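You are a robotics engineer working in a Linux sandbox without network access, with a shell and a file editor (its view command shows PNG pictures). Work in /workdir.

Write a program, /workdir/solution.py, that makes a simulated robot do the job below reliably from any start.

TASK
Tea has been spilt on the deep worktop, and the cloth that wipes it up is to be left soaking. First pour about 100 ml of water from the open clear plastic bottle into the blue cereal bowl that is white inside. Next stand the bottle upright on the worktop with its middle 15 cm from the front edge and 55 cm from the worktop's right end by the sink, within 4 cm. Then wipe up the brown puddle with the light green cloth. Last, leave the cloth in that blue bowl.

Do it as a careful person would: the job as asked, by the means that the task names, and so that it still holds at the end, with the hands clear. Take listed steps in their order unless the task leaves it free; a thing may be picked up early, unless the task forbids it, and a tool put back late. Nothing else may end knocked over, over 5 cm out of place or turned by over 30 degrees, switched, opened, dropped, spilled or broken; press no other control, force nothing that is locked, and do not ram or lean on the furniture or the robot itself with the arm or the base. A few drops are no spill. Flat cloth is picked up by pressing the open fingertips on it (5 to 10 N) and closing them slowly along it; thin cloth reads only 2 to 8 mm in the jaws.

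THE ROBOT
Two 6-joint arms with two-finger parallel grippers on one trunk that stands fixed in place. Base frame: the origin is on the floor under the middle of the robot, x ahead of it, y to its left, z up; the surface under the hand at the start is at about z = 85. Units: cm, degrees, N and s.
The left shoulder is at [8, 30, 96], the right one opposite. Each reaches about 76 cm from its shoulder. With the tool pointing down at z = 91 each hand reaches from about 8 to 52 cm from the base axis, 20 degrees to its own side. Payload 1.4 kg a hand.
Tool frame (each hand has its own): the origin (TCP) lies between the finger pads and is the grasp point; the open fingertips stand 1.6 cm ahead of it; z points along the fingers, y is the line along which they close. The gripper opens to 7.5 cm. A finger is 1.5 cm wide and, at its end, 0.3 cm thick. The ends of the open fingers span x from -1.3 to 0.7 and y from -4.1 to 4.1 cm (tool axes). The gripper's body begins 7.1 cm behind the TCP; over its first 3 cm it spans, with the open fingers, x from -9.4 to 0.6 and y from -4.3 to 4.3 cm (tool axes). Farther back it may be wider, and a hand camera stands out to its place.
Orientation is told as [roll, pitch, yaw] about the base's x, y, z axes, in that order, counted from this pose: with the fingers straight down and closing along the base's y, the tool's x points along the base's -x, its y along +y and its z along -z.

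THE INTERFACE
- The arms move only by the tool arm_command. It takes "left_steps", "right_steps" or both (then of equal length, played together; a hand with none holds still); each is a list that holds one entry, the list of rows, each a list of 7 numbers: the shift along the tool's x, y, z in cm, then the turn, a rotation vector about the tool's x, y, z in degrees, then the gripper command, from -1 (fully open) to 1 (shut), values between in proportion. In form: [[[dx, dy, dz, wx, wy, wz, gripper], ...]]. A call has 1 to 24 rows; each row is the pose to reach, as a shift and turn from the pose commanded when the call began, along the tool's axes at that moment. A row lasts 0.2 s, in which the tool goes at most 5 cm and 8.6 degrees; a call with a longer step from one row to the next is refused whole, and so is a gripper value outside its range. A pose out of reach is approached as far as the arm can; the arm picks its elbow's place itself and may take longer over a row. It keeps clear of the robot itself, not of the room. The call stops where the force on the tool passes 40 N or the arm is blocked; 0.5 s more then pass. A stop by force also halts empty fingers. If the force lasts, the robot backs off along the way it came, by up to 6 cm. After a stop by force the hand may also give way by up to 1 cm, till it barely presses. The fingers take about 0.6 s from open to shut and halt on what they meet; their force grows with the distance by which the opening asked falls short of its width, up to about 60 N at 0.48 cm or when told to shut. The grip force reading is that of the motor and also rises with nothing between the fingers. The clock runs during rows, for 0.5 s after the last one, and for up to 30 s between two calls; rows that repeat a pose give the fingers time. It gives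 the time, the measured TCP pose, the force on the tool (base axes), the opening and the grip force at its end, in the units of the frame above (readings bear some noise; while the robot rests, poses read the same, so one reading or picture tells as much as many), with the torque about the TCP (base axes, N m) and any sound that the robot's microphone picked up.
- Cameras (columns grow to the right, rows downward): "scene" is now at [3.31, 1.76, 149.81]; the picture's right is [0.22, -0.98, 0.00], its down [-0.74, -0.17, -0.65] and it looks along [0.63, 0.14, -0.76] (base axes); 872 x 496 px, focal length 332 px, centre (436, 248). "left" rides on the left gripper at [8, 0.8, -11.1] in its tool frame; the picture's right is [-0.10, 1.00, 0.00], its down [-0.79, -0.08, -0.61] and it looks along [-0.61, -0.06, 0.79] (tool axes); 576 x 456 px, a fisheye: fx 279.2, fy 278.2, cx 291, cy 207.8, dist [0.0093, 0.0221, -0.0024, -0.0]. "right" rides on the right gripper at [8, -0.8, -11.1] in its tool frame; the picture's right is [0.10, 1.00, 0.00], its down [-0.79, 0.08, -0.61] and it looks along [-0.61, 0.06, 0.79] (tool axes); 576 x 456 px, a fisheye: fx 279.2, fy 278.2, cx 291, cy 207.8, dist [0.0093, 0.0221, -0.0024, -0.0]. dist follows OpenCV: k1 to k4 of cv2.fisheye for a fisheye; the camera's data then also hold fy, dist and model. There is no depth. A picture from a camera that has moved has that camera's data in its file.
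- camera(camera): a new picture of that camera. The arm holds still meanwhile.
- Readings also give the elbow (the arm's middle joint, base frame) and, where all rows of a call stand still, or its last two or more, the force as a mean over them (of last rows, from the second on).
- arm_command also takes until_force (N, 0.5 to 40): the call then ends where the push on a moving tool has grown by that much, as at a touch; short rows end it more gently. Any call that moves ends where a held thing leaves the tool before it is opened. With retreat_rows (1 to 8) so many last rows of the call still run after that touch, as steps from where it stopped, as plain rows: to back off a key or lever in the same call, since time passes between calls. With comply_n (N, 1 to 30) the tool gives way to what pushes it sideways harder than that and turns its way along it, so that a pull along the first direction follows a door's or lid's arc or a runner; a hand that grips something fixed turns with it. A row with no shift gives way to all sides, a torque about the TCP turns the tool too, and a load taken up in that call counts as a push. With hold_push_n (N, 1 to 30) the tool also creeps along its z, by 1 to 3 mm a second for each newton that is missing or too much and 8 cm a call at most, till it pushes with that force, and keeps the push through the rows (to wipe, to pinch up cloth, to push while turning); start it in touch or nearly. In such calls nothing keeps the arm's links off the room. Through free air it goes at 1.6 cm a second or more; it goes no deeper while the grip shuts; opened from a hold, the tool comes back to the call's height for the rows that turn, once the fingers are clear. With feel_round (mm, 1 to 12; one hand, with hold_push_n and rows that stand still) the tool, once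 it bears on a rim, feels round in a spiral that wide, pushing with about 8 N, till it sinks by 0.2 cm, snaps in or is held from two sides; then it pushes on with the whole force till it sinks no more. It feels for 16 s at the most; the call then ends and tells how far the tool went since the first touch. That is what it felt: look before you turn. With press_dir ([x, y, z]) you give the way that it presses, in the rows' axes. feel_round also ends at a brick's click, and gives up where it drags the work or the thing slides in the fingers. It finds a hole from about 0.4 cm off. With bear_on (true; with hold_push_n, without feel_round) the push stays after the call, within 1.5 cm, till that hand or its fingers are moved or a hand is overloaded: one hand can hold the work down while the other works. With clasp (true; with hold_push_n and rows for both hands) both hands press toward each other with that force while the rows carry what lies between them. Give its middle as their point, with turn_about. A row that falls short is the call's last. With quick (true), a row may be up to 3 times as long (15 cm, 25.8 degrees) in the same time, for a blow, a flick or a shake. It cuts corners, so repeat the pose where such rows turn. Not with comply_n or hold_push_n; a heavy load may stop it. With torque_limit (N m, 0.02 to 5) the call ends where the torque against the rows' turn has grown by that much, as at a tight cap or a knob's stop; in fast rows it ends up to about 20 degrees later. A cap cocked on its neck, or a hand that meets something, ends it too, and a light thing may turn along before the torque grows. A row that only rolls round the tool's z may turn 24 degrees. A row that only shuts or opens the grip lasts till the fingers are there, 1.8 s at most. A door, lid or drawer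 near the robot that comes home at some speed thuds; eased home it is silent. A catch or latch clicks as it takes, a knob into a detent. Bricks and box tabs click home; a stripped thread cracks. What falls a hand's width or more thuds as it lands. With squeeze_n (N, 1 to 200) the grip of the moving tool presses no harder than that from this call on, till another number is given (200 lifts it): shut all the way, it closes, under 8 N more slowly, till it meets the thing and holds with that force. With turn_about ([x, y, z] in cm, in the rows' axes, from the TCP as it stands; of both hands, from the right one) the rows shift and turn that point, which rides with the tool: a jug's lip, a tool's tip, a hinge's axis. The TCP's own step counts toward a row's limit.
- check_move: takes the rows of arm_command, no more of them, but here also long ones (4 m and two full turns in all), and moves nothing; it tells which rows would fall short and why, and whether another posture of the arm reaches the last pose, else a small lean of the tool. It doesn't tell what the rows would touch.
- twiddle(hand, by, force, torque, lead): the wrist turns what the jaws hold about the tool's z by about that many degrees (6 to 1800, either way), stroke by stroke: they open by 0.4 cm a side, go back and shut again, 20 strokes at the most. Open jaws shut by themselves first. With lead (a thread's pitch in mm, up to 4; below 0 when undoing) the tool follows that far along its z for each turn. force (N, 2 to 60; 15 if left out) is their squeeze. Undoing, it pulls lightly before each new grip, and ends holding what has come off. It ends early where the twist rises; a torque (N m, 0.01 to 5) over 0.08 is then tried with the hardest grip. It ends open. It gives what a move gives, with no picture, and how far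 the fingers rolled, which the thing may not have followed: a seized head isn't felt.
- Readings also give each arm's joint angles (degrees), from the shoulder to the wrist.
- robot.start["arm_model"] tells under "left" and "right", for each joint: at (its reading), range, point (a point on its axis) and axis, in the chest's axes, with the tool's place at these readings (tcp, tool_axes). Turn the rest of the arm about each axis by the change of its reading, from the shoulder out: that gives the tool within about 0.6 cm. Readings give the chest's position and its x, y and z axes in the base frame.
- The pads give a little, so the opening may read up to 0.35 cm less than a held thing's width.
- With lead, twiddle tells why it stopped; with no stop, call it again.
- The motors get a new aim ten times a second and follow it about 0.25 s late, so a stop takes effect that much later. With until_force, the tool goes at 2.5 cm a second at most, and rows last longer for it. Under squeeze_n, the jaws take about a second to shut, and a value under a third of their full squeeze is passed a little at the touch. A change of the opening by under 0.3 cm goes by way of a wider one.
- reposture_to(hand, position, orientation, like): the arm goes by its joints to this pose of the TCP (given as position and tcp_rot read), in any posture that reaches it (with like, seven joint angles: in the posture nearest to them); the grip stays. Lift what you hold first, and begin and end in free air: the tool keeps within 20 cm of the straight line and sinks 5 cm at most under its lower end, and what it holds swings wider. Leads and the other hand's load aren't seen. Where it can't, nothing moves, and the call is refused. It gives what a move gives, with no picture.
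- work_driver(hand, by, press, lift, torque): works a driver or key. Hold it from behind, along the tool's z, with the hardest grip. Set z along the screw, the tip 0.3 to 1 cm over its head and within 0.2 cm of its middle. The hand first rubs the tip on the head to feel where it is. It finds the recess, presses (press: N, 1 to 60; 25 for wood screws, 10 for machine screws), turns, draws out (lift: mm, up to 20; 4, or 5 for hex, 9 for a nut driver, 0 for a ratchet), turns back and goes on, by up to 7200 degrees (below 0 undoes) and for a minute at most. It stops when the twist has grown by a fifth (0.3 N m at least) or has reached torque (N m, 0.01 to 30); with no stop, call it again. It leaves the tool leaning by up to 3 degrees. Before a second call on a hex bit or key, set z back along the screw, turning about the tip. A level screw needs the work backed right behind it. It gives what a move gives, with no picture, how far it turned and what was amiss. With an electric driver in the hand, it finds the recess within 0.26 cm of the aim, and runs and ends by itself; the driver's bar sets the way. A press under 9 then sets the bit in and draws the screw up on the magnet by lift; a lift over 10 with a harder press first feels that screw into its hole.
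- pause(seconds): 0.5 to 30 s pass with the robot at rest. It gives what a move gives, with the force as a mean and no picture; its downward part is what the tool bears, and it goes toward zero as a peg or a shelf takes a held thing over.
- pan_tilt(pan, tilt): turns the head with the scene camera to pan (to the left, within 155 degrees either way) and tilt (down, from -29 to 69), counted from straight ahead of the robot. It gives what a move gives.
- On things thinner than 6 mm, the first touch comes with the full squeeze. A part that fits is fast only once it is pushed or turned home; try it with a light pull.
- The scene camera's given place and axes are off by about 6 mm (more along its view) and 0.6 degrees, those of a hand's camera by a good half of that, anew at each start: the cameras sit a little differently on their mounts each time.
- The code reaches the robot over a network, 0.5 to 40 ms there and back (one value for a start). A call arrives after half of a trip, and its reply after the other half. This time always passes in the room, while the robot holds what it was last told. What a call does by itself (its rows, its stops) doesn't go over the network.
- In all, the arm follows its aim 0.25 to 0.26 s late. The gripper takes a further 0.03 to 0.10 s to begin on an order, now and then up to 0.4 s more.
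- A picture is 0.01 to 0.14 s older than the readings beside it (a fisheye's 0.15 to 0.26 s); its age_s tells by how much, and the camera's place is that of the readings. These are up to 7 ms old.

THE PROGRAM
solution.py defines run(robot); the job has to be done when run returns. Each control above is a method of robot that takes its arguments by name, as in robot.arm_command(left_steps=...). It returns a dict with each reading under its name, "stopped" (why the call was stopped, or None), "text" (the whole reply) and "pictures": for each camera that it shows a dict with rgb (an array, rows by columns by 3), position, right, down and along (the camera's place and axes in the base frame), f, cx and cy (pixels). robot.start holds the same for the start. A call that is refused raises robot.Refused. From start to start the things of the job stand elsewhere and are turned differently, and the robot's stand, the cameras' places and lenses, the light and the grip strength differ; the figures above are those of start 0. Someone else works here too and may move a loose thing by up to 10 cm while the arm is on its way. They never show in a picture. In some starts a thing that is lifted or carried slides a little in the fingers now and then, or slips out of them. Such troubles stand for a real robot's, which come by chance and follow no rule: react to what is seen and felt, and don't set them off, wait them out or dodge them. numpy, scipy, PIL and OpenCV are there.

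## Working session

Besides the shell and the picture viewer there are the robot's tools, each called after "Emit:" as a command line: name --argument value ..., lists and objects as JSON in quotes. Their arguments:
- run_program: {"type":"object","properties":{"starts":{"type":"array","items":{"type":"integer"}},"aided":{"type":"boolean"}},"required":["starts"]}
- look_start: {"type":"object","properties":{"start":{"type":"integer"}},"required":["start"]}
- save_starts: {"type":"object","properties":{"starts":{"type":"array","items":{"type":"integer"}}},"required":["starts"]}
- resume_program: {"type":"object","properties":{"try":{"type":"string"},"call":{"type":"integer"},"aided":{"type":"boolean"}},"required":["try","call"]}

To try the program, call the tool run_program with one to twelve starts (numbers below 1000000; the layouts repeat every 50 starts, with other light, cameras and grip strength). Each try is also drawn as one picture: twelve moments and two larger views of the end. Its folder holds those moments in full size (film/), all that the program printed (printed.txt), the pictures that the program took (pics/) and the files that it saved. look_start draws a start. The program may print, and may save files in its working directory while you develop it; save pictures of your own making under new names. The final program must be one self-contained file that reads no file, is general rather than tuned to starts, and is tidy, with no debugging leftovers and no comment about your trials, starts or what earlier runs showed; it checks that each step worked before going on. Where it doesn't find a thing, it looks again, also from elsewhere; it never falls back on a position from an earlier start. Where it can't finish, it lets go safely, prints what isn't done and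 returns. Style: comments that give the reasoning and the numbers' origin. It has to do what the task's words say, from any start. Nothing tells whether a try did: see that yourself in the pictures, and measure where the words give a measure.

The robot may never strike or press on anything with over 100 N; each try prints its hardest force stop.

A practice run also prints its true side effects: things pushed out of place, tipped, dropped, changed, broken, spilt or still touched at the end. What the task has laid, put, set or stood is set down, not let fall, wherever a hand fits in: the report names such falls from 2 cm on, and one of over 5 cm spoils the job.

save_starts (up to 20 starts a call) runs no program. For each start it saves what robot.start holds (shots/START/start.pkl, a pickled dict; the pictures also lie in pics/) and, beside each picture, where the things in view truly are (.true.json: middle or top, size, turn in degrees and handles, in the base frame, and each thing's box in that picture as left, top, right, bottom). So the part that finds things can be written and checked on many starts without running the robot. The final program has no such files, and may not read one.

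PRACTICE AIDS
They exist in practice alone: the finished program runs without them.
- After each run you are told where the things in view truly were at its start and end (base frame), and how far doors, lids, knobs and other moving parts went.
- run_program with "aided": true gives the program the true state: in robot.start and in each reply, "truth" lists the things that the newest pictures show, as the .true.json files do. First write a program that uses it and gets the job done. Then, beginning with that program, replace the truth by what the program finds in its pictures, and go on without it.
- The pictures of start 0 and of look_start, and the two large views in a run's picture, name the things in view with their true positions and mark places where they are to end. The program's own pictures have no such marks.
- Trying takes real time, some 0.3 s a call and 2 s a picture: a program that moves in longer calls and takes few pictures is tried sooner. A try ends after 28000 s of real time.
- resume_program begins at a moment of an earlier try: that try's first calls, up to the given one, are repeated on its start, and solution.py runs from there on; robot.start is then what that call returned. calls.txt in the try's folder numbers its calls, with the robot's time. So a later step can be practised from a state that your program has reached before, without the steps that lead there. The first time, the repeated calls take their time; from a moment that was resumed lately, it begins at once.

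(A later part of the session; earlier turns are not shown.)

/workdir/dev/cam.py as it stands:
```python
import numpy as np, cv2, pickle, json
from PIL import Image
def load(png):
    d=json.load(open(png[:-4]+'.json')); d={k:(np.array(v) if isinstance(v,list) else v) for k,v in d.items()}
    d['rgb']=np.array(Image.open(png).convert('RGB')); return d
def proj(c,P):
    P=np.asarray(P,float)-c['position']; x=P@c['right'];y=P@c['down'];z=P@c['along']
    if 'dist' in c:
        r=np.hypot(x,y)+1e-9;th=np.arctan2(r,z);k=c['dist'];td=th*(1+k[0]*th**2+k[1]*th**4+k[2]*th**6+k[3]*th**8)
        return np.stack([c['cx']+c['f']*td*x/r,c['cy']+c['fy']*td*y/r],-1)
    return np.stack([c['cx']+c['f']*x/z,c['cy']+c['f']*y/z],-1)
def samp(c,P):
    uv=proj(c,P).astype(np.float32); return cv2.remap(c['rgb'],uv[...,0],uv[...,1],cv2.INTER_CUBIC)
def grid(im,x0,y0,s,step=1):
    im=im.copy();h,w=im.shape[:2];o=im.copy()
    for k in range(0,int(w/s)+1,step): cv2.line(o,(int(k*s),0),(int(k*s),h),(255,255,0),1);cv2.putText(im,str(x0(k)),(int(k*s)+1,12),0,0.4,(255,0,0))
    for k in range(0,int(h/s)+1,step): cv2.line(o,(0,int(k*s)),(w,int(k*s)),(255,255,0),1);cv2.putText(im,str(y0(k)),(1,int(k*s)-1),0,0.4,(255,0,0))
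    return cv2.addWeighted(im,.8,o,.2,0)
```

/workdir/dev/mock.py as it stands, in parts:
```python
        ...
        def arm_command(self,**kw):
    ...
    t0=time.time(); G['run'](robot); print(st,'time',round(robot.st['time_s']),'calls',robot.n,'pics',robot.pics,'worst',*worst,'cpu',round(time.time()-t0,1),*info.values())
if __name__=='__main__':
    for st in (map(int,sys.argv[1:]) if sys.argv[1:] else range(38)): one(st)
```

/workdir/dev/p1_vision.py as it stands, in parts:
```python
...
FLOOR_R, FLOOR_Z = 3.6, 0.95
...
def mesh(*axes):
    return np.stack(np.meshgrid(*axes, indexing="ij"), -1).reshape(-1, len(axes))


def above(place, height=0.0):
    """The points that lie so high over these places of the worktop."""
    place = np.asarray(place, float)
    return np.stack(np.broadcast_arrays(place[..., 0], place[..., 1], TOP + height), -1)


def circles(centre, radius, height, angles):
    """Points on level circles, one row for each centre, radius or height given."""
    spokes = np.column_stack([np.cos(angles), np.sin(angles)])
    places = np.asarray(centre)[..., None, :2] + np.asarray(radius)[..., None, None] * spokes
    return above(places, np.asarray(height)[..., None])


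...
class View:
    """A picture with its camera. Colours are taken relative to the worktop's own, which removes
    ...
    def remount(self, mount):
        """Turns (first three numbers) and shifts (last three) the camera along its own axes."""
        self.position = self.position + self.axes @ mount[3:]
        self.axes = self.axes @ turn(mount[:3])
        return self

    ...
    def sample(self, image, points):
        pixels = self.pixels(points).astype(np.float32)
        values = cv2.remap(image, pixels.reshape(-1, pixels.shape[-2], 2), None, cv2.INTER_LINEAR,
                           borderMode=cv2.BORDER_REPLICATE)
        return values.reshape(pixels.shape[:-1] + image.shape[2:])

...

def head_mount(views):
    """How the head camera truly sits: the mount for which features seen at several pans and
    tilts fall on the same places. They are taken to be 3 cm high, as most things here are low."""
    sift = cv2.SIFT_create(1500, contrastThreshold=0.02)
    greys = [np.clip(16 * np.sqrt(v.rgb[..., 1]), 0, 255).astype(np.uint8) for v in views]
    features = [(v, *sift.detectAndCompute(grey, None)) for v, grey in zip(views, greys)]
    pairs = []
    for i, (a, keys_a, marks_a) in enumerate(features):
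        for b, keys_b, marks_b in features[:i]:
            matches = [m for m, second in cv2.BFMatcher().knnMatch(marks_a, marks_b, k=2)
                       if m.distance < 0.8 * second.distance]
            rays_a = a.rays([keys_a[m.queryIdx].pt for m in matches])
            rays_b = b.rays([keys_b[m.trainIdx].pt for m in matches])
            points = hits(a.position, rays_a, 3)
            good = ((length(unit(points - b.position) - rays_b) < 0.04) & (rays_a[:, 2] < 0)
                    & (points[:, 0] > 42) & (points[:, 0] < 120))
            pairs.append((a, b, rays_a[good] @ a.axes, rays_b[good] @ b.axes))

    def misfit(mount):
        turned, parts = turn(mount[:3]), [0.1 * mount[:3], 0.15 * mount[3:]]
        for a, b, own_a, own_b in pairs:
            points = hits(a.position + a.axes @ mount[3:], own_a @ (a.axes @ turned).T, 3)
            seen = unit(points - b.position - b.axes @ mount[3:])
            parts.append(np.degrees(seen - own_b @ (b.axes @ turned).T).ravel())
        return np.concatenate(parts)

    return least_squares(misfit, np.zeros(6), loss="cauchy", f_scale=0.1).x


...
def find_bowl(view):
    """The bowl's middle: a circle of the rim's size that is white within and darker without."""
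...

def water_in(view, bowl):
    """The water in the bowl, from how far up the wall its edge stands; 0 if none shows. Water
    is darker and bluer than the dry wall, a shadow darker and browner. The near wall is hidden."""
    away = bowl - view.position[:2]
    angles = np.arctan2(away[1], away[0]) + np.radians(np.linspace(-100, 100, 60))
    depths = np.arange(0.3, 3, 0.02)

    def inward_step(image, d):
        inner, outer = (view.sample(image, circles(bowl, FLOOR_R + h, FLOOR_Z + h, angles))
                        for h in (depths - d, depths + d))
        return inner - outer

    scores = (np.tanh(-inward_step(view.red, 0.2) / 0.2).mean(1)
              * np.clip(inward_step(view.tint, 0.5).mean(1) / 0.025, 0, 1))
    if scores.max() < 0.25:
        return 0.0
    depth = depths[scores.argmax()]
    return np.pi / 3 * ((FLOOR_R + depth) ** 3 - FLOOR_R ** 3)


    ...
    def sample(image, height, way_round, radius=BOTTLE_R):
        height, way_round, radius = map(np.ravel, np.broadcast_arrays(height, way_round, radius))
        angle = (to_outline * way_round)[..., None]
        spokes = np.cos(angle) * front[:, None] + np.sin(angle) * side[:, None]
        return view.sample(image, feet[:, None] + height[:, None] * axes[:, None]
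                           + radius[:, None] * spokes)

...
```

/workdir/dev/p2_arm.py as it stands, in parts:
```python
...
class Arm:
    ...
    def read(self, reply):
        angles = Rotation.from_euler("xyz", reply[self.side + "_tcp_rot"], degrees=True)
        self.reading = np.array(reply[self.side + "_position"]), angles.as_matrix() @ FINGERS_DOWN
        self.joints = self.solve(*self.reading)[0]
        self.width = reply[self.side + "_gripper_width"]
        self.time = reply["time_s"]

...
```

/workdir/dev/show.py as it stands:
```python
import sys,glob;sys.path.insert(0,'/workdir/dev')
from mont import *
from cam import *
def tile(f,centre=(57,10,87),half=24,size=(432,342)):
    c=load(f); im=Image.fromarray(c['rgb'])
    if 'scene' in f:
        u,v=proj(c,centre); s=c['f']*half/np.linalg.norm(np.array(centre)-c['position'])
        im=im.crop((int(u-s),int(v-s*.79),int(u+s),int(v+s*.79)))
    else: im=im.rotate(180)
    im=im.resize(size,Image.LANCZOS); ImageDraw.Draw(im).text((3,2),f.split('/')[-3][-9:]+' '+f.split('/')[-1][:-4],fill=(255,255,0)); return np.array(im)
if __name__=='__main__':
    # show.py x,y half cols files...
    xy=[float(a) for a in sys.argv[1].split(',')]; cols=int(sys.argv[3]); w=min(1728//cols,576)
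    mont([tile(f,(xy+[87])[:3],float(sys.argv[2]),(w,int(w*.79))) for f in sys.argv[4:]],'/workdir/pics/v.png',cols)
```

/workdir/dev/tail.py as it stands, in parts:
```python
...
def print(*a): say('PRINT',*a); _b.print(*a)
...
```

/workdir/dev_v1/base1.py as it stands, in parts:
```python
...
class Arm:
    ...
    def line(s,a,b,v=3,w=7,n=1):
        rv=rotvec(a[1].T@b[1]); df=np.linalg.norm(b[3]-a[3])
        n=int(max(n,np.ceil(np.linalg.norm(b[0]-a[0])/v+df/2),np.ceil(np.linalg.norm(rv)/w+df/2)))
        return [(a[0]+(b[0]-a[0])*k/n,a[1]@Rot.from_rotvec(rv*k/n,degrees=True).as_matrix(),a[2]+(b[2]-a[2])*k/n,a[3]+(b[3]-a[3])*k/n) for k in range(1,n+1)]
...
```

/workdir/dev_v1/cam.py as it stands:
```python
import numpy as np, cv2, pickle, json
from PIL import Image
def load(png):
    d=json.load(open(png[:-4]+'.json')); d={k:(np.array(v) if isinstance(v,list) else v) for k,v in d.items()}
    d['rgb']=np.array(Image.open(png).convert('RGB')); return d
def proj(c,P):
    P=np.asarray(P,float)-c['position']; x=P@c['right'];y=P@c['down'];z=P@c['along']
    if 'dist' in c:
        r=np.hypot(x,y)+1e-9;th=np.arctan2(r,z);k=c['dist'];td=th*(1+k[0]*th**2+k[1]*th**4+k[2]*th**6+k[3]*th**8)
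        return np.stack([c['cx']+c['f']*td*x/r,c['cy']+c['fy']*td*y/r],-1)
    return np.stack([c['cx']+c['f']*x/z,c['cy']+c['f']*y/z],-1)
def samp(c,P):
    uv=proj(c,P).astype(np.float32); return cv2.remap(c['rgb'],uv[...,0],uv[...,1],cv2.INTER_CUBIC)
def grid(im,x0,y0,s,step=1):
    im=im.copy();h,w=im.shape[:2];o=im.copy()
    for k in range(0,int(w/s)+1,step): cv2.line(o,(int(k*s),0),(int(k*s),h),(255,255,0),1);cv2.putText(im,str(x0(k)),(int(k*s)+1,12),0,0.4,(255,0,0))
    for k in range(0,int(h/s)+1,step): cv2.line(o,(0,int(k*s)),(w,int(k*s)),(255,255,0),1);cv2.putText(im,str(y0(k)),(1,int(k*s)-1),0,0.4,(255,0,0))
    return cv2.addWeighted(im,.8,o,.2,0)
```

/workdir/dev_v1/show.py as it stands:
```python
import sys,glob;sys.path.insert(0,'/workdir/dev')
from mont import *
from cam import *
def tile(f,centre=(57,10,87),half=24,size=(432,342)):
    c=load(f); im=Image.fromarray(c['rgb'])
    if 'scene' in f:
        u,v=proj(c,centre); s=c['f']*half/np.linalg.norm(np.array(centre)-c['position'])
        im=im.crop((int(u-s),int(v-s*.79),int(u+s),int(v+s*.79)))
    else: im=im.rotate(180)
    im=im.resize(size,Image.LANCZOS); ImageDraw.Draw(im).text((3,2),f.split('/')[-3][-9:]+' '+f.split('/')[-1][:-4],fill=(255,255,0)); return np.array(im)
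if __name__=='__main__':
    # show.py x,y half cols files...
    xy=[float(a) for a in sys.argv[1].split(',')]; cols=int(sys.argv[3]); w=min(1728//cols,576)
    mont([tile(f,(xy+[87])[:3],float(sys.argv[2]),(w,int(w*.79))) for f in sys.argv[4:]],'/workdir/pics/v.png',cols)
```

View /workdir/pics/v.png

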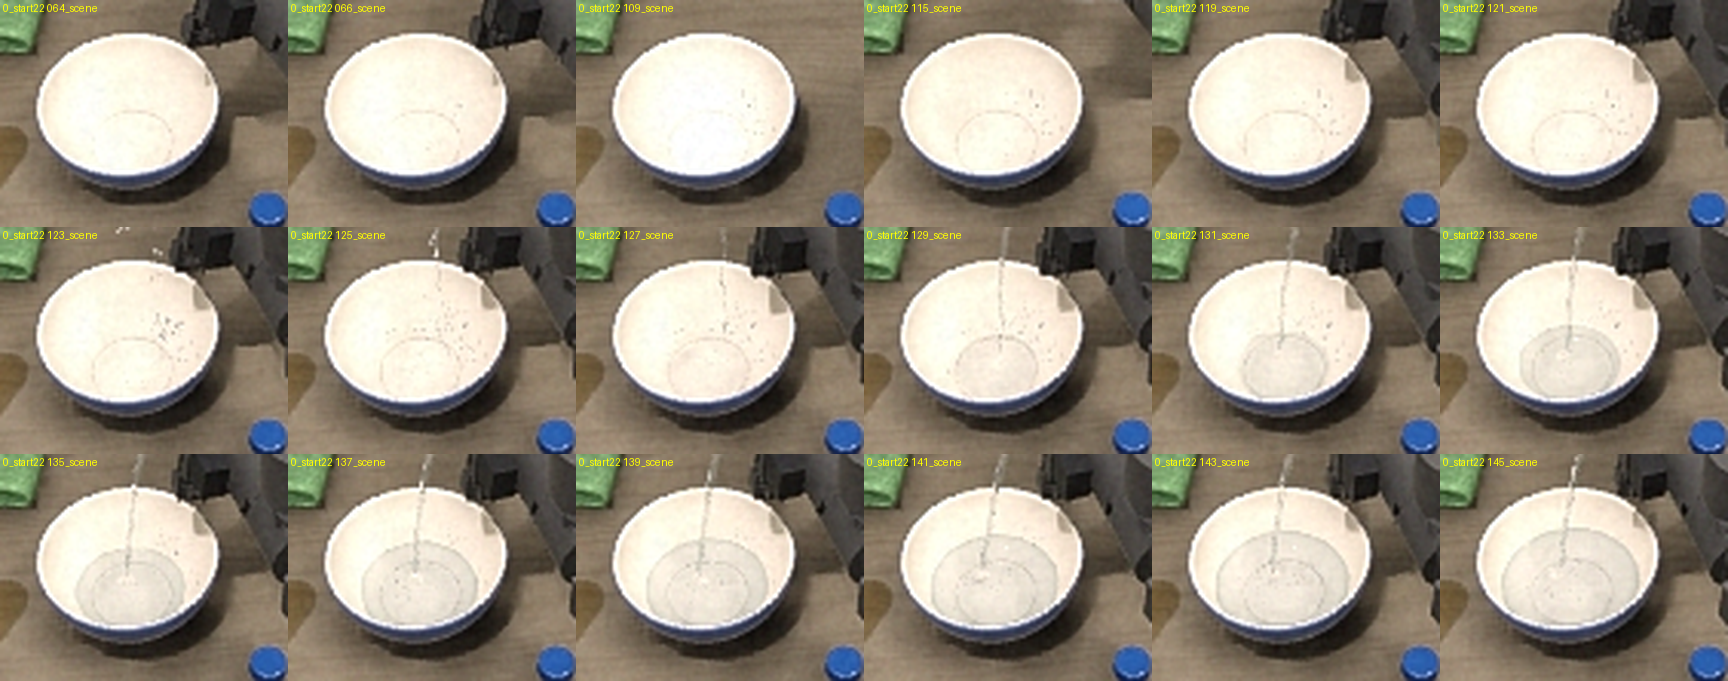

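```bash
cd /workdir && cat > dev/pours.py <<'E'
import sys,json,glob,pickle,re;sys.path.insert(0,'dev')
from p1_vision import *
from cam import load
def pour_views(run):
    """(call, view, bowl, logged) for each gauge reading of a run"""
    out=open(f'{run}/out.txt').read().splitlines(); F=sorted(glob.glob(f'{run}/pics/*scene.png')); cast=View(load(F[0])).cast
    num=lambda l:np.array(l[l.index('[')+1:l.index(']')].split(),float); k=0; R=[]
    for l in out:
        if 'pic scene' in l: k+=1
        elif 'head_mount' in l: m=num(l)
        elif 'find_bowl [' in l: b=num(l)
        elif 'water_in' in l: R.append((F[k],View(load(F[k]),cast).remount(m),b,int(l.split()[-1])))
    return R
if __name__=='__main__':
    import matplotlib; matplotlib.use('Agg'); import matplotlib.pyplot as plt
    runs=sys.argv[1:]; fig,ax=plt.subplots(3,len(runs),figsize=(2.3*len(runs),9),squeeze=False)
    for j,run in enumerate(runs):
        R=pour_views(run); R=R[-16:] if '22' in run else R
        for i in np.linspace(0,len(R)-1,6).astype(int):
            f,v,b,w=R[i]; a=b-v.position[:2]; ang=np.arctan2(a[1],a[0])+np.radians(np.linspace(-100,100,60)); h=np.arange(-1.5,3.5,.04)
            P=circles(b,FLOOR_R+h,FLOOR_Z+np.maximum(h,0),ang)
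            ax[0,j].plot(h,np.median(v.sample(v.red,P),1),lw=.8); ax[1,j].plot(h,np.median(v.sample(v.red+v.tint,P),1),lw=.8); ax[2,j].plot(h,v.sample(v.tint,P).mean(1),lw=.8)
        ax[0,j].set_title(run[5:],fontsize=8)
    for a in ax.ravel(): a.tick_params(labelsize=6)
    plt.tight_layout(); plt.savefig('pics/v.png',dpi=90)
E
python3 dev/pours.py runs/010_start{22,3,9,32,37,61} runs/008_start{0,30}
python3 - <<'E'
import sys,json,pickle;sys.path.insert(0,'dev')
from p1_vision import *
o=[]
for st in range(38):
    s=pickle.load(open(f'shots/{st}/start.pkl','rb')); p=s['pictures']['scene']; v=View(p); b=find_bowl(v); h=np.arange(.5,2,.1)
    c=np.median(v.sample(np.float32(p['rgb']),circles(b,FLOOR_R+h,FLOOR_Z+h,np.linspace(-1.7,1.7,40))).reshape(-1,3),0); o.append((int(c.min()),st,c.astype(int).tolist(),int(b[0])))
print(*[x[1:] for x in sorted(o)[::-1]])
E
```

```text
(28, [254, 254, 254], 52) (27, [254, 254, 254], 61) (17, [254, 254, 254], 58) (37, [254, 254, 253], 62) (14, [254, 254, 250], 59) (22, [254, 254, 247], 50) (23, [253, 254, 246], 60) (11, [253, 252, 246], 58) (25, [246, 251, 245], 64) (3, [240, 244, 242], 67) (29, [254, 253, 239], 66) (18, [242, 244, 238], 54) (13, [238, 244, 246], 57) (5, [254, 252, 238], 58) (19, [245, 242, 234], 59) (1, [235, 242, 233], 58) (31, [249, 247, 231], 65) (20, [254, 246, 227], 55) (16, [239, 240, 225], 56) (26, [248, 241, 224], 56) (12, [240, 240, 224], 50) (6, [241, 237, 224], 51) (21, [236, 238, 223], 55) (8, [235, 237, 222], 54) (24, [228, 230, 220], 58) (4, [226, 228, 219], 52) (7, [227, 226, 213], 55) (33, [230, 224, 212], 59) (10, [213, 217, 210], 56) (9, [213, 215, 210], 55) (34, [220, 217, 207], 55) (35, [219, 216, 204], 58) (0, [229, 218, 204], 49) (30, [213, 212, 202], 69) (32, [223, 214, 201], 56) (15, [205, 206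, 197], 62) (2, [205, 200, 184], 59) (36, [177, 172, 164], 61)Traceback (most recent call last):
  File "/workdir/dev/pours.py", line 15, in <module>
    import matplotlib; matplotlib.use('Agg'); import matplotlib.pyplot as plt
    ^^^^^^^^^^^^^^^^^
ModuleNotFoundError: No module named 'matplotlib'
```

View /workdir/pics/v.png

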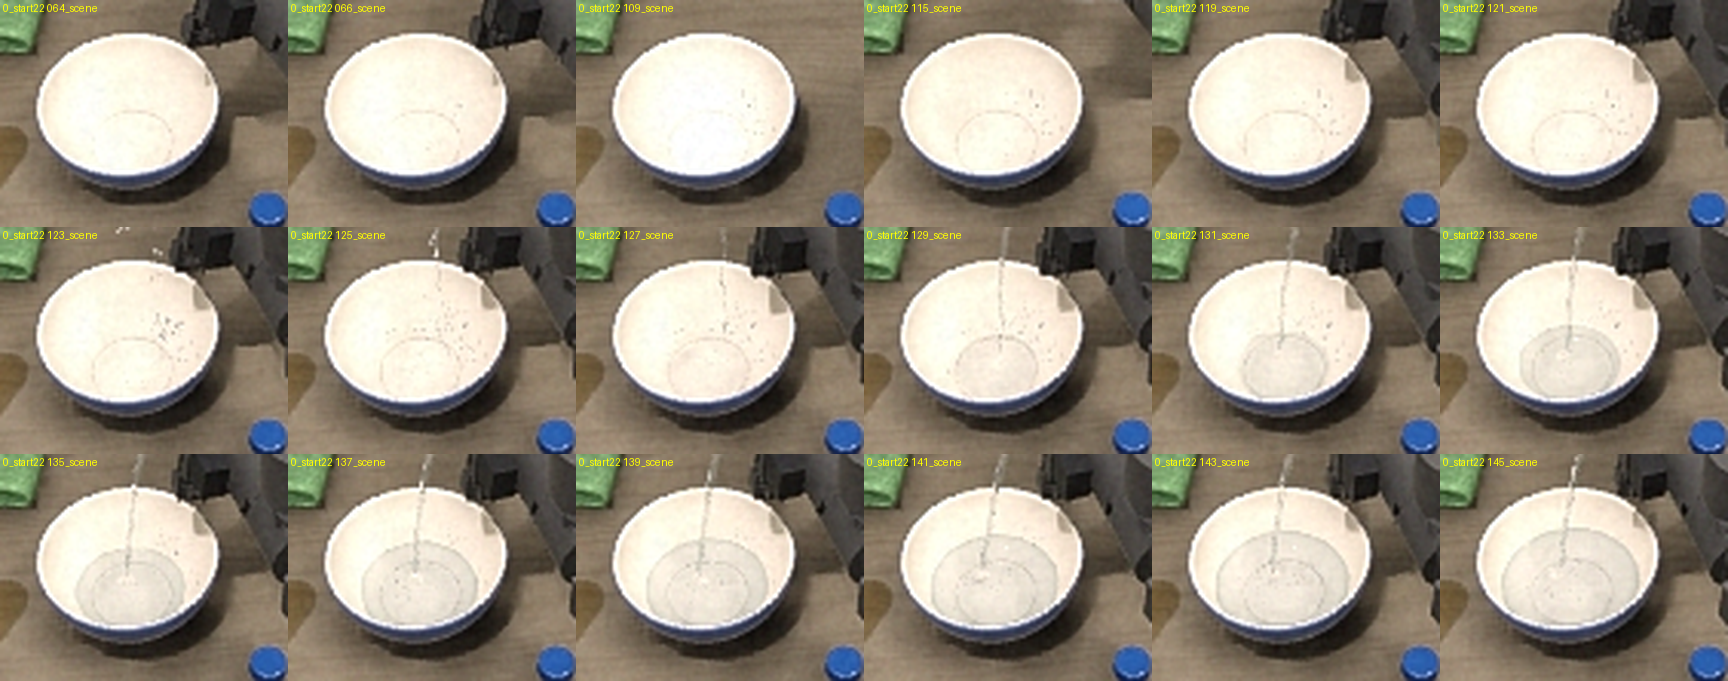

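```bash
cd /workdir && python3 - <<'E'
s=open('dev/pours.py').read(); s=s[:s.index("if __name__")]
s+='''def plot(x,ys,title,span,W=216,H=260):
    im=np.full((H,W,3),255,np.uint8); top=max(y.max() for y in ys)+span*.08
    for g in range(-1,4): u=int((g-x[0])/(x[-1]-x[0])*W); cv2.line(im,(u,0),(u,H),(225,225,225) if g else (160,160,160))
    for k,y in enumerate(ys):
        cv2.polylines(im,[np.int32(np.c_[(x-x[0])/(x[-1]-x[0])*W,(top-y)/span*H])],0,[(0,0,0),(220,0,0),(230,150,0),(0,160,0),(0,120,255),(160,0,200)][k],1,cv2.LINE_AA)
    cv2.putText(im,title,(2,H-4),0,.4,(0,0,0)); im[:,0]=0; im[0]=0; return im
if __name__=='__main__':
    cols=[]
    for run in sys.argv[1:]:
        R=pour_views(run); R=R[-16:] if '010_start22' in run else R; Y=[]
        for i in np.linspace(0,len(R)-1,6).astype(int):
            f,v,b,w=R[i]; a=b-v.position[:2]; ang=np.arctan2(a[1],a[0])+np.radians(np.linspace(-100,100,60)); h=np.arange(-1.5,3.5,.04)
            P=circles(b,FLOOR_R+h,FLOOR_Z+np.maximum(h,0),ang)
            Y.append([np.median(v.sample(v.red,P),1),np.median(v.sample(v.red+v.tint,P),1),v.sample(v.tint,P).mean(1)])
        cols.append(np.vstack([plot(h,[y[k] for y in Y],run[5:]+' '+n,sp) for k,(n,sp) in enumerate((('red .6',.6),('blue .6',.6),('tint .15',.15)))]))
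    cv2.imwrite('pics/v.png',np.hstack(cols)[...,::-1])
'''
open('dev/pours.py','w').write(s)
E
python3 dev/pours.py runs/010_start{22,3,9,32,37,61} runs/008_start{0,30}
python3 - <<'E'
import sys,json,pickle,glob;sys.path.insert(0,'dev')
from p1_vision import *
from cam import load
for st in (22,37,3,61):
    F=sorted(glob.glob(f'runs/010_start{st}/pics/*scene.png')); o=[]; b=find_bowl(View(load(F[0])))
    for f in F[:5]+F[12:13]:
        p=load(f); v=View(p,1); P=above(mesh(np.arange(44,50,.5),np.arange(-26,-20,.5)))
        o.append(int(np.median(v.sample(np.float32(p['rgb']),circles(b,np.array([10.,11]),0,np.linspace(2,3,20)))[...,0])))
    print(st,'start LEFT HIGH WORK RIGHT pour',o)
E
```

```text
22 start LEFT HIGH WORK RIGHT pour [164, 162, 164, 165, 162, 164]
37 start LEFT HIGH WORK RIGHT pour [152, 152, 153, 153, 152, 152]
3 start LEFT HIGH WORK RIGHT pour [128, 130, 131, 130, 131, 123]
61 start LEFT HIGH WORK RIGHT pour [156, 157, 158, 156, 157, 155]
```

View /workdir/pics/v.png

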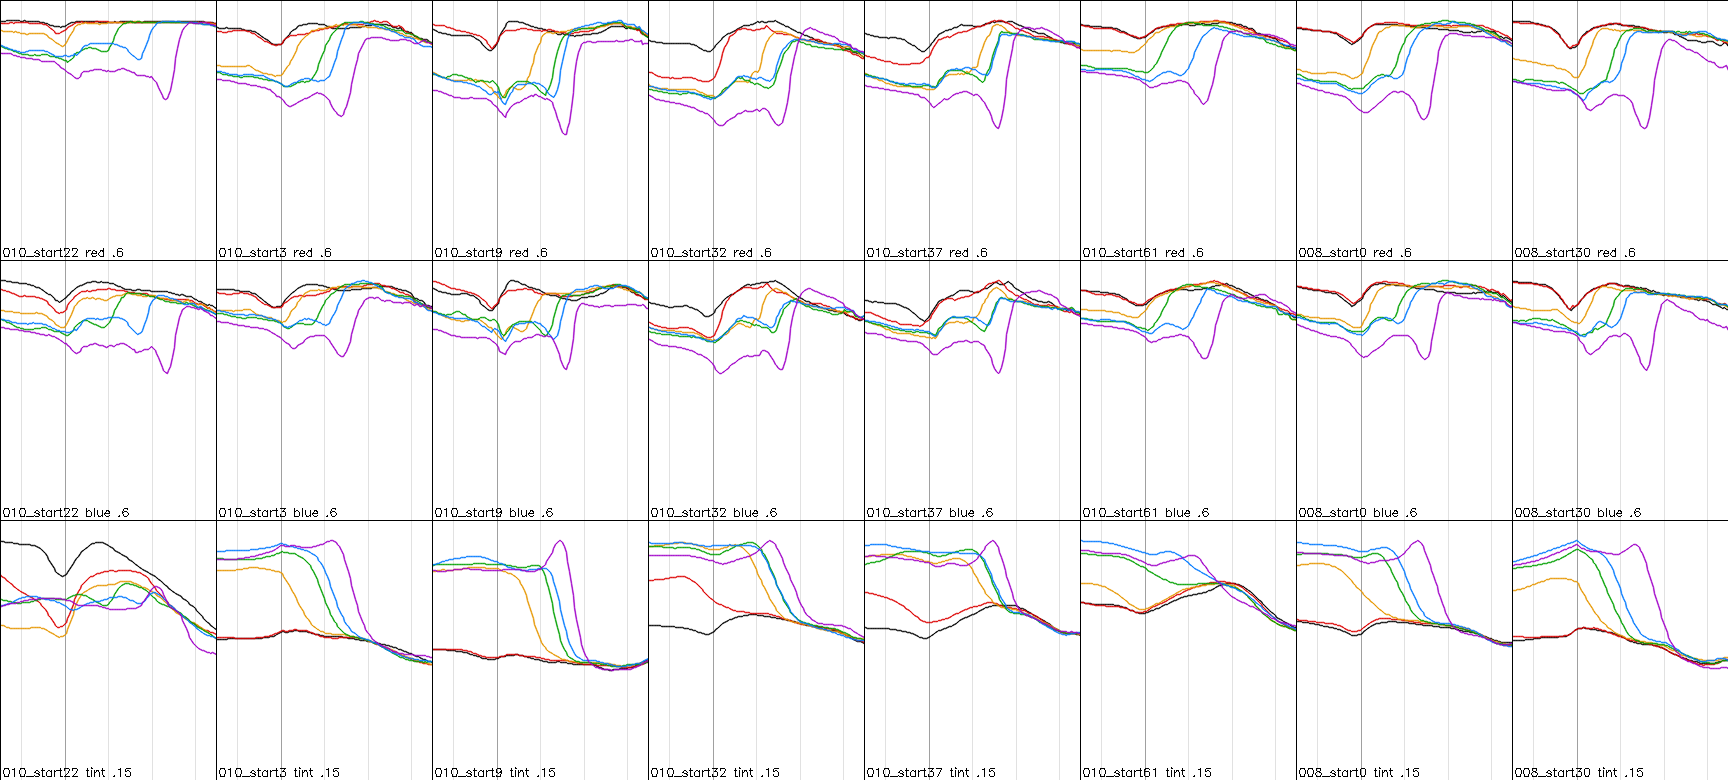

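```bash
cd /workdir && python3 - <<'E'
import sys,json,pickle;sys.path.insert(0,'dev')
from p1_vision import *
o=[];R=[]
for st in range(38):
    s=pickle.load(open(f'shots/{st}/start.pkl','rb')); p=s['pictures']['scene']; v=View(p); b=find_bowl(v); h=np.arange(.5,2,.1)
    c=np.median(v.sample(np.float32(p['rgb']),circles(b,FLOOR_R+h,FLOOR_Z+h,np.linspace(-1.7,1.7,40))).reshape(-1,3),0)
    w=np.median(v.sample(np.float32(p['rgb']),circles(b,np.array([12.,13]),0,np.linspace(0,6.28,40))).reshape(-1,3),0)
    hands=[]
    for k in ('left','right'):
        q=s['pictures'][k]; u=View(q); hands.append(int(np.median(u.sample(np.float32(q['rgb']),above(u.position[:2]+mesh(np.arange(9,14,.5),np.r_[-16:-8:.5,8:16:.5])))[...,1])))
    o.append((w[2],st,w.astype(int).tolist(),c.astype(int).tolist(),hands))
    if c.max()<245:R.append(c/w)
R=np.median(R,0);print(R)
for x in sorted(o)[::-1][:12]+sorted(o)[:3]: print(*x[1:],(x[2]*R).astype(int))
E
python3 dev/show.py 57,-2,89 16 6 shots/{28,27,17,37,14,22}/pics/000_scene.png shots/{28,27,17,37,14,22}/pics/000_left.png
```

```text
[1.9106426 2.0123377 2.2351727]
17 [177, 166, 148] [254, 254, 254] [154, 100] [338 334 330]
28 [160, 153, 134] [254, 254, 254] [120, 112] [305 307 299]
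37 [151, 137, 122] [254, 254, 253] [135, 126] [288 275 272]
27 [162, 147, 119] [254, 254, 254] [129, 106] [309 295 265]
13 [126, 123, 115] [238, 244, 246] [117, 96] [240 247 257]
11 [135, 128, 115] [253, 252, 246] [116, 102] [257 257 257]
22 [153, 136, 115] [254, 254, 247] [118, 93] [292 273 257]
14 [146, 138, 113] [254, 254, 250] [131, 86] [278 277 252]
3 [129, 125, 112] [240, 244, 242] [124, 105] [246 251 250]
23 [138, 130, 111] [253, 254, 246] [136, 95] [263 261 248]
5 [147, 133, 111] [254, 252, 238] [132, 109] [280 267 248]
25 [127, 124, 110] [246, 251, 245] [128, 98] [242 249 245]
36 [94, 86, 74] [177, 172, 164] [137, 109] [179 173 165]
2 [107, 97, 77] [205, 200, 184] [113, 92] [204 195 172]
15 [106, 100, 84] [205, 206, 197] [118, 93] [202 201 187]
```

View /workdir/pics/v.png

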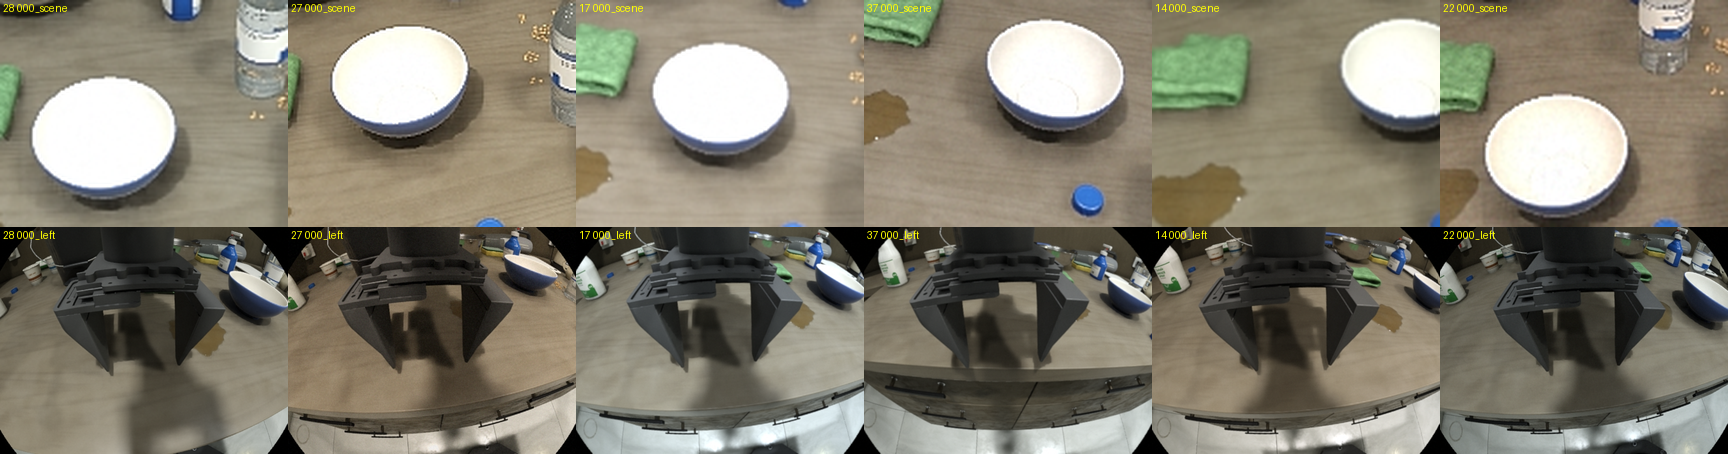

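```bash
cd /workdir && sed -n '36,40p' runs/010_start22/calls.txt; cat > solution.py <<'E'
import numpy as np
from scipy.spatial.transform import Rotation as R
def run(robot):
    r=robot.start
    A=R.from_euler('xyz',r['right_tcp_rot'],degrees=True); p=np.array(r['right_position'])+[0.5,0,5.5]
    o=(R.from_rotvec([2,-8,0],degrees=True)*A).as_euler('xyz',degrees=True); like=r['right_joint angles']
    def roll(n,a,hold=0): return [[0,0,0,0.22*a*min(k/n,1),0,-.97*a*min(k/n,1),1] for k in range(1,n+1+hold)]
    def shift(n,a): return [[0,a*k/n,0,0,0,0,1] for k in range(1,n+1)]
    for name,mk in [('1row .3',lambda s:roll(1,.3*s)),('2row .3',lambda s:roll(2,.3*s)),('3row .3',lambda s:roll(3,.3*s)),('10row .3',lambda s:roll(10,.3*s)),('1row 1',lambda s:roll(1,s)),('2row 1',lambda s:roll(2,s)),('3row 1',lambda s:roll(3,s)),('6row 1',lambda s:roll(6,s)),('1+2 1',lambda s:roll(1,s,2)),('sh1 .3',lambda s:shift(1,.3*s)),('sh2 .3',lambda s:shift(2,.3*s)),('sh6 .3',lambda s:shift(6,.3*s))]:
        out=[]
        for k in range(4):
            q=robot.arm_command(right_steps=[mk((-1)**k)])
            d=np.linalg.norm(np.subtract(q['right_position'],r['right_position'])); a=np.degrees((R.from_euler('xyz',q['right_tcp_rot'],degrees=True)*R.from_euler('xyz',r['right_tcp_rot'],degrees=True).inv()).magnitude())
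            out.append(q['stopped'][:17] if q['stopped'] else f'{d:.2f}/{a:.1f}'); r=q
            if q['stopped']: r=robot.reposture_to(hand='right',position=p.tolist(),orientation=o.tolist(),like=like)
        print(name,out,r['right_position'][2],r['time_s'])
E
```

```text
36 34.4 s pause
37 34.4 s camera
38 36.1 s arm_command
39 36.2 s camera
40 37.8 s arm_command
```

Emit:
resume_program --try "010_start22" --call 38 --aided true

```text
start 22: the program ran to its end; ended at 109 s after 59 calls; force stops 0; side effects: water bottle is still touched; picture: runs/011_start22/film.png
truly, at the start (base frame, cm): water bottle middle [69.6, -13.4, 95.6], turned -56.0 degrees; cereal bowl middle [50.8, 0.8, 88.4], turned 177.0 degrees; deep worktop top [75.0, -1.0, 85.0], turned -90.0 degrees; light green cloth middle [67.8, 14.9, 86.2], its own corners [[71.5, 22.6, 85.4], [75.4, 16.4, 85.3], [71.4, 19.2, 86.7], [73.8, 21.0, 85.3]], 31% lying open; lid middle [43.0, -10.0, 85.6], turned -90.0 degrees; mug middle [67.5, -42.5, 89.7], turned 110.0 degrees; top left drawer middle [58.1, 49.0, 68.3], slid to 0.0 (shut 0.0, open 42.0); bin handle middle [73.6, 38.0, 94.6], turned to -0.0 degrees (shut 0.0, open 147.0); bin pedal middle [75.3, 38.0, 87.1], turned to -0.0 degrees (shut 0.0, open 7.0); top right drawer middle [58.1, -3.0, 68.3], slid to 0.0 (shut 0.0, open 42.0); teaspoon middle [68.5, -53.5, 85.7], turned -5.0 degrees; milk jug middle [78.5, -47.5, 90.0], turned 10.0 degrees; kitchen scale tare button middle [80.9, -39.0, 86.9], slid to -0.0 (shut 0.0, open 0.2); bin liner middle [80.9, 37.8, 102.0]; pedal bin middle [83.5, 38.0, 98.6], turned -90.0 degrees
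truly, at the end (base frame, cm): water bottle middle [66.2, -14.0, 102.4], turned -56.0 degrees; cereal bowl middle [50.8, 0.8, 88.4], turned 177.0 degrees; deep worktop top [75.0, -1.0, 85.0], turned -90.0 degrees; light green cloth middle [67.8, 14.9, 86.2], its own corners [[71.5, 22.6, 85.4], [75.4, 16.4, 85.3], [71.4, 19.2, 86.7], [73.8, 21.0, 85.3]], 31% lying open; soap dispenser pump middle [83.0, -12.5, 100.8], slid to -0.0 (shut 0.0, open 1.3); soap dispenser middle [84.0, -12.5, 91.8], turned 0.0 degrees; lid middle [43.0, -10.0, 85.6], turned -90.0 degrees; mug middle [67.5, -42.5, 89.7], turned 110.0 degrees; kitchen scale tare button middle [80.9, -39.0, 86.9], slid to -0.0 (shut 0.0, open 0.2); sponge middle [95.0, -10.0, 86.6]; water bowl middle [89.5, 7.5, 89.2], turned -90.0 degrees; kitchen scale middle [89.5, -33.5, 85.9], turned -90.0 degrees; top right drawer middle [58.1, -3.0, 68.3], slid to 0.0 (shut 0.0, open 42.0); milk jug middle [78.5, -47.5, 90.0], turned 10.0 degrees; top left drawer middle [58.1, 49.0, 68.3], slid to 0.0 (shut 0.0, open 42.0); bin handle middle [73.6, 38.0, 94.6], turned to -0.0 degrees (shut 0.0, open 147.0)
truly, parts that move: top left drawer slides from 0 (shut) to 420 (open) mm: 0 at the start, 0 to 0 on the way, 0 at the end; bin handle turns from 0 (shut) to 147 (open) degrees: -0 at the start, -0 to -0 on the way, -0 at the end; bin pedal turns from 0 (shut) to 7 (open) degrees: -0 at the start, -0 to -0 on the way, -0 at the end; top right drawer slides from 0 (shut) to 420 (open) mm: 0 at the start, 0 to 0 on the way, 0 at the end; kitchen scale tare button slides from 0 (shut) to 2 (open) mm: -0 at the start, -0 to -0 on the way, -0 at the end; soap dispenser pump slides from 0 (shut) to 13 (open) mm: -0 at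 the start, -0 to -0 on the way, -0 at the end
1row .3 ['0.00/0.0', '0.01/0.0', '0.08/0.2', '0.08/0.2'] 105.69 39.1
2row .3 ['0.01/0.1', '0.02/0.1', '0.02/0.0', '0.05/0.1'] 105.69 42.9
3row .3 ['0.00/0.1', '0.13/0.1', '0.01/0.1', '0.01/0.1'] 105.58 47.5
10row .3 ['0.02/0.0', '0.02/0.1', '0.02/0.1', '0.03/0.0'] 105.61 57.7
1row 1 ['0.04/0.2', '0.06/0.2', '0.07/0.6', '0.04/0.6'] 105.64 60.7
2row 1 ['0.02/0.7', '0.01/0.7', '0.03/0.3', '0.03/0.4'] 105.7 64.4
3row 1 ['0.03/0.7', '0.00/0.8', '0.05/0.7', '0.01/0.3'] 105.76 69.1
6row 1 ['0.06/0.1', '0.01/0.2', '0.06/0.4', '0.07/0.2'] 105.76 76.3
1+2 1 ['0.02/0.1', 'stopped in row 3 ', '0.32/1.1', '0.14/0.5'] 104.76 82.2
sh1 .3 ['0.19/0.2', '0.20/0.1', 'stopped in row 1 ', 'stopped in row 1 '] 103.66 87.7
sh2 .3 ['stopped in row 2 ', 'stopped in row 2 ', 'stopped in row 2 ', 'stopped in row 2 '] 103.46 96.6
sh6 .3 ['stopped in row 6 ', 'stopped in row 6 ', 'stopped in row 6 ', 'stopped in row 6 '] 103.58 108.8
```

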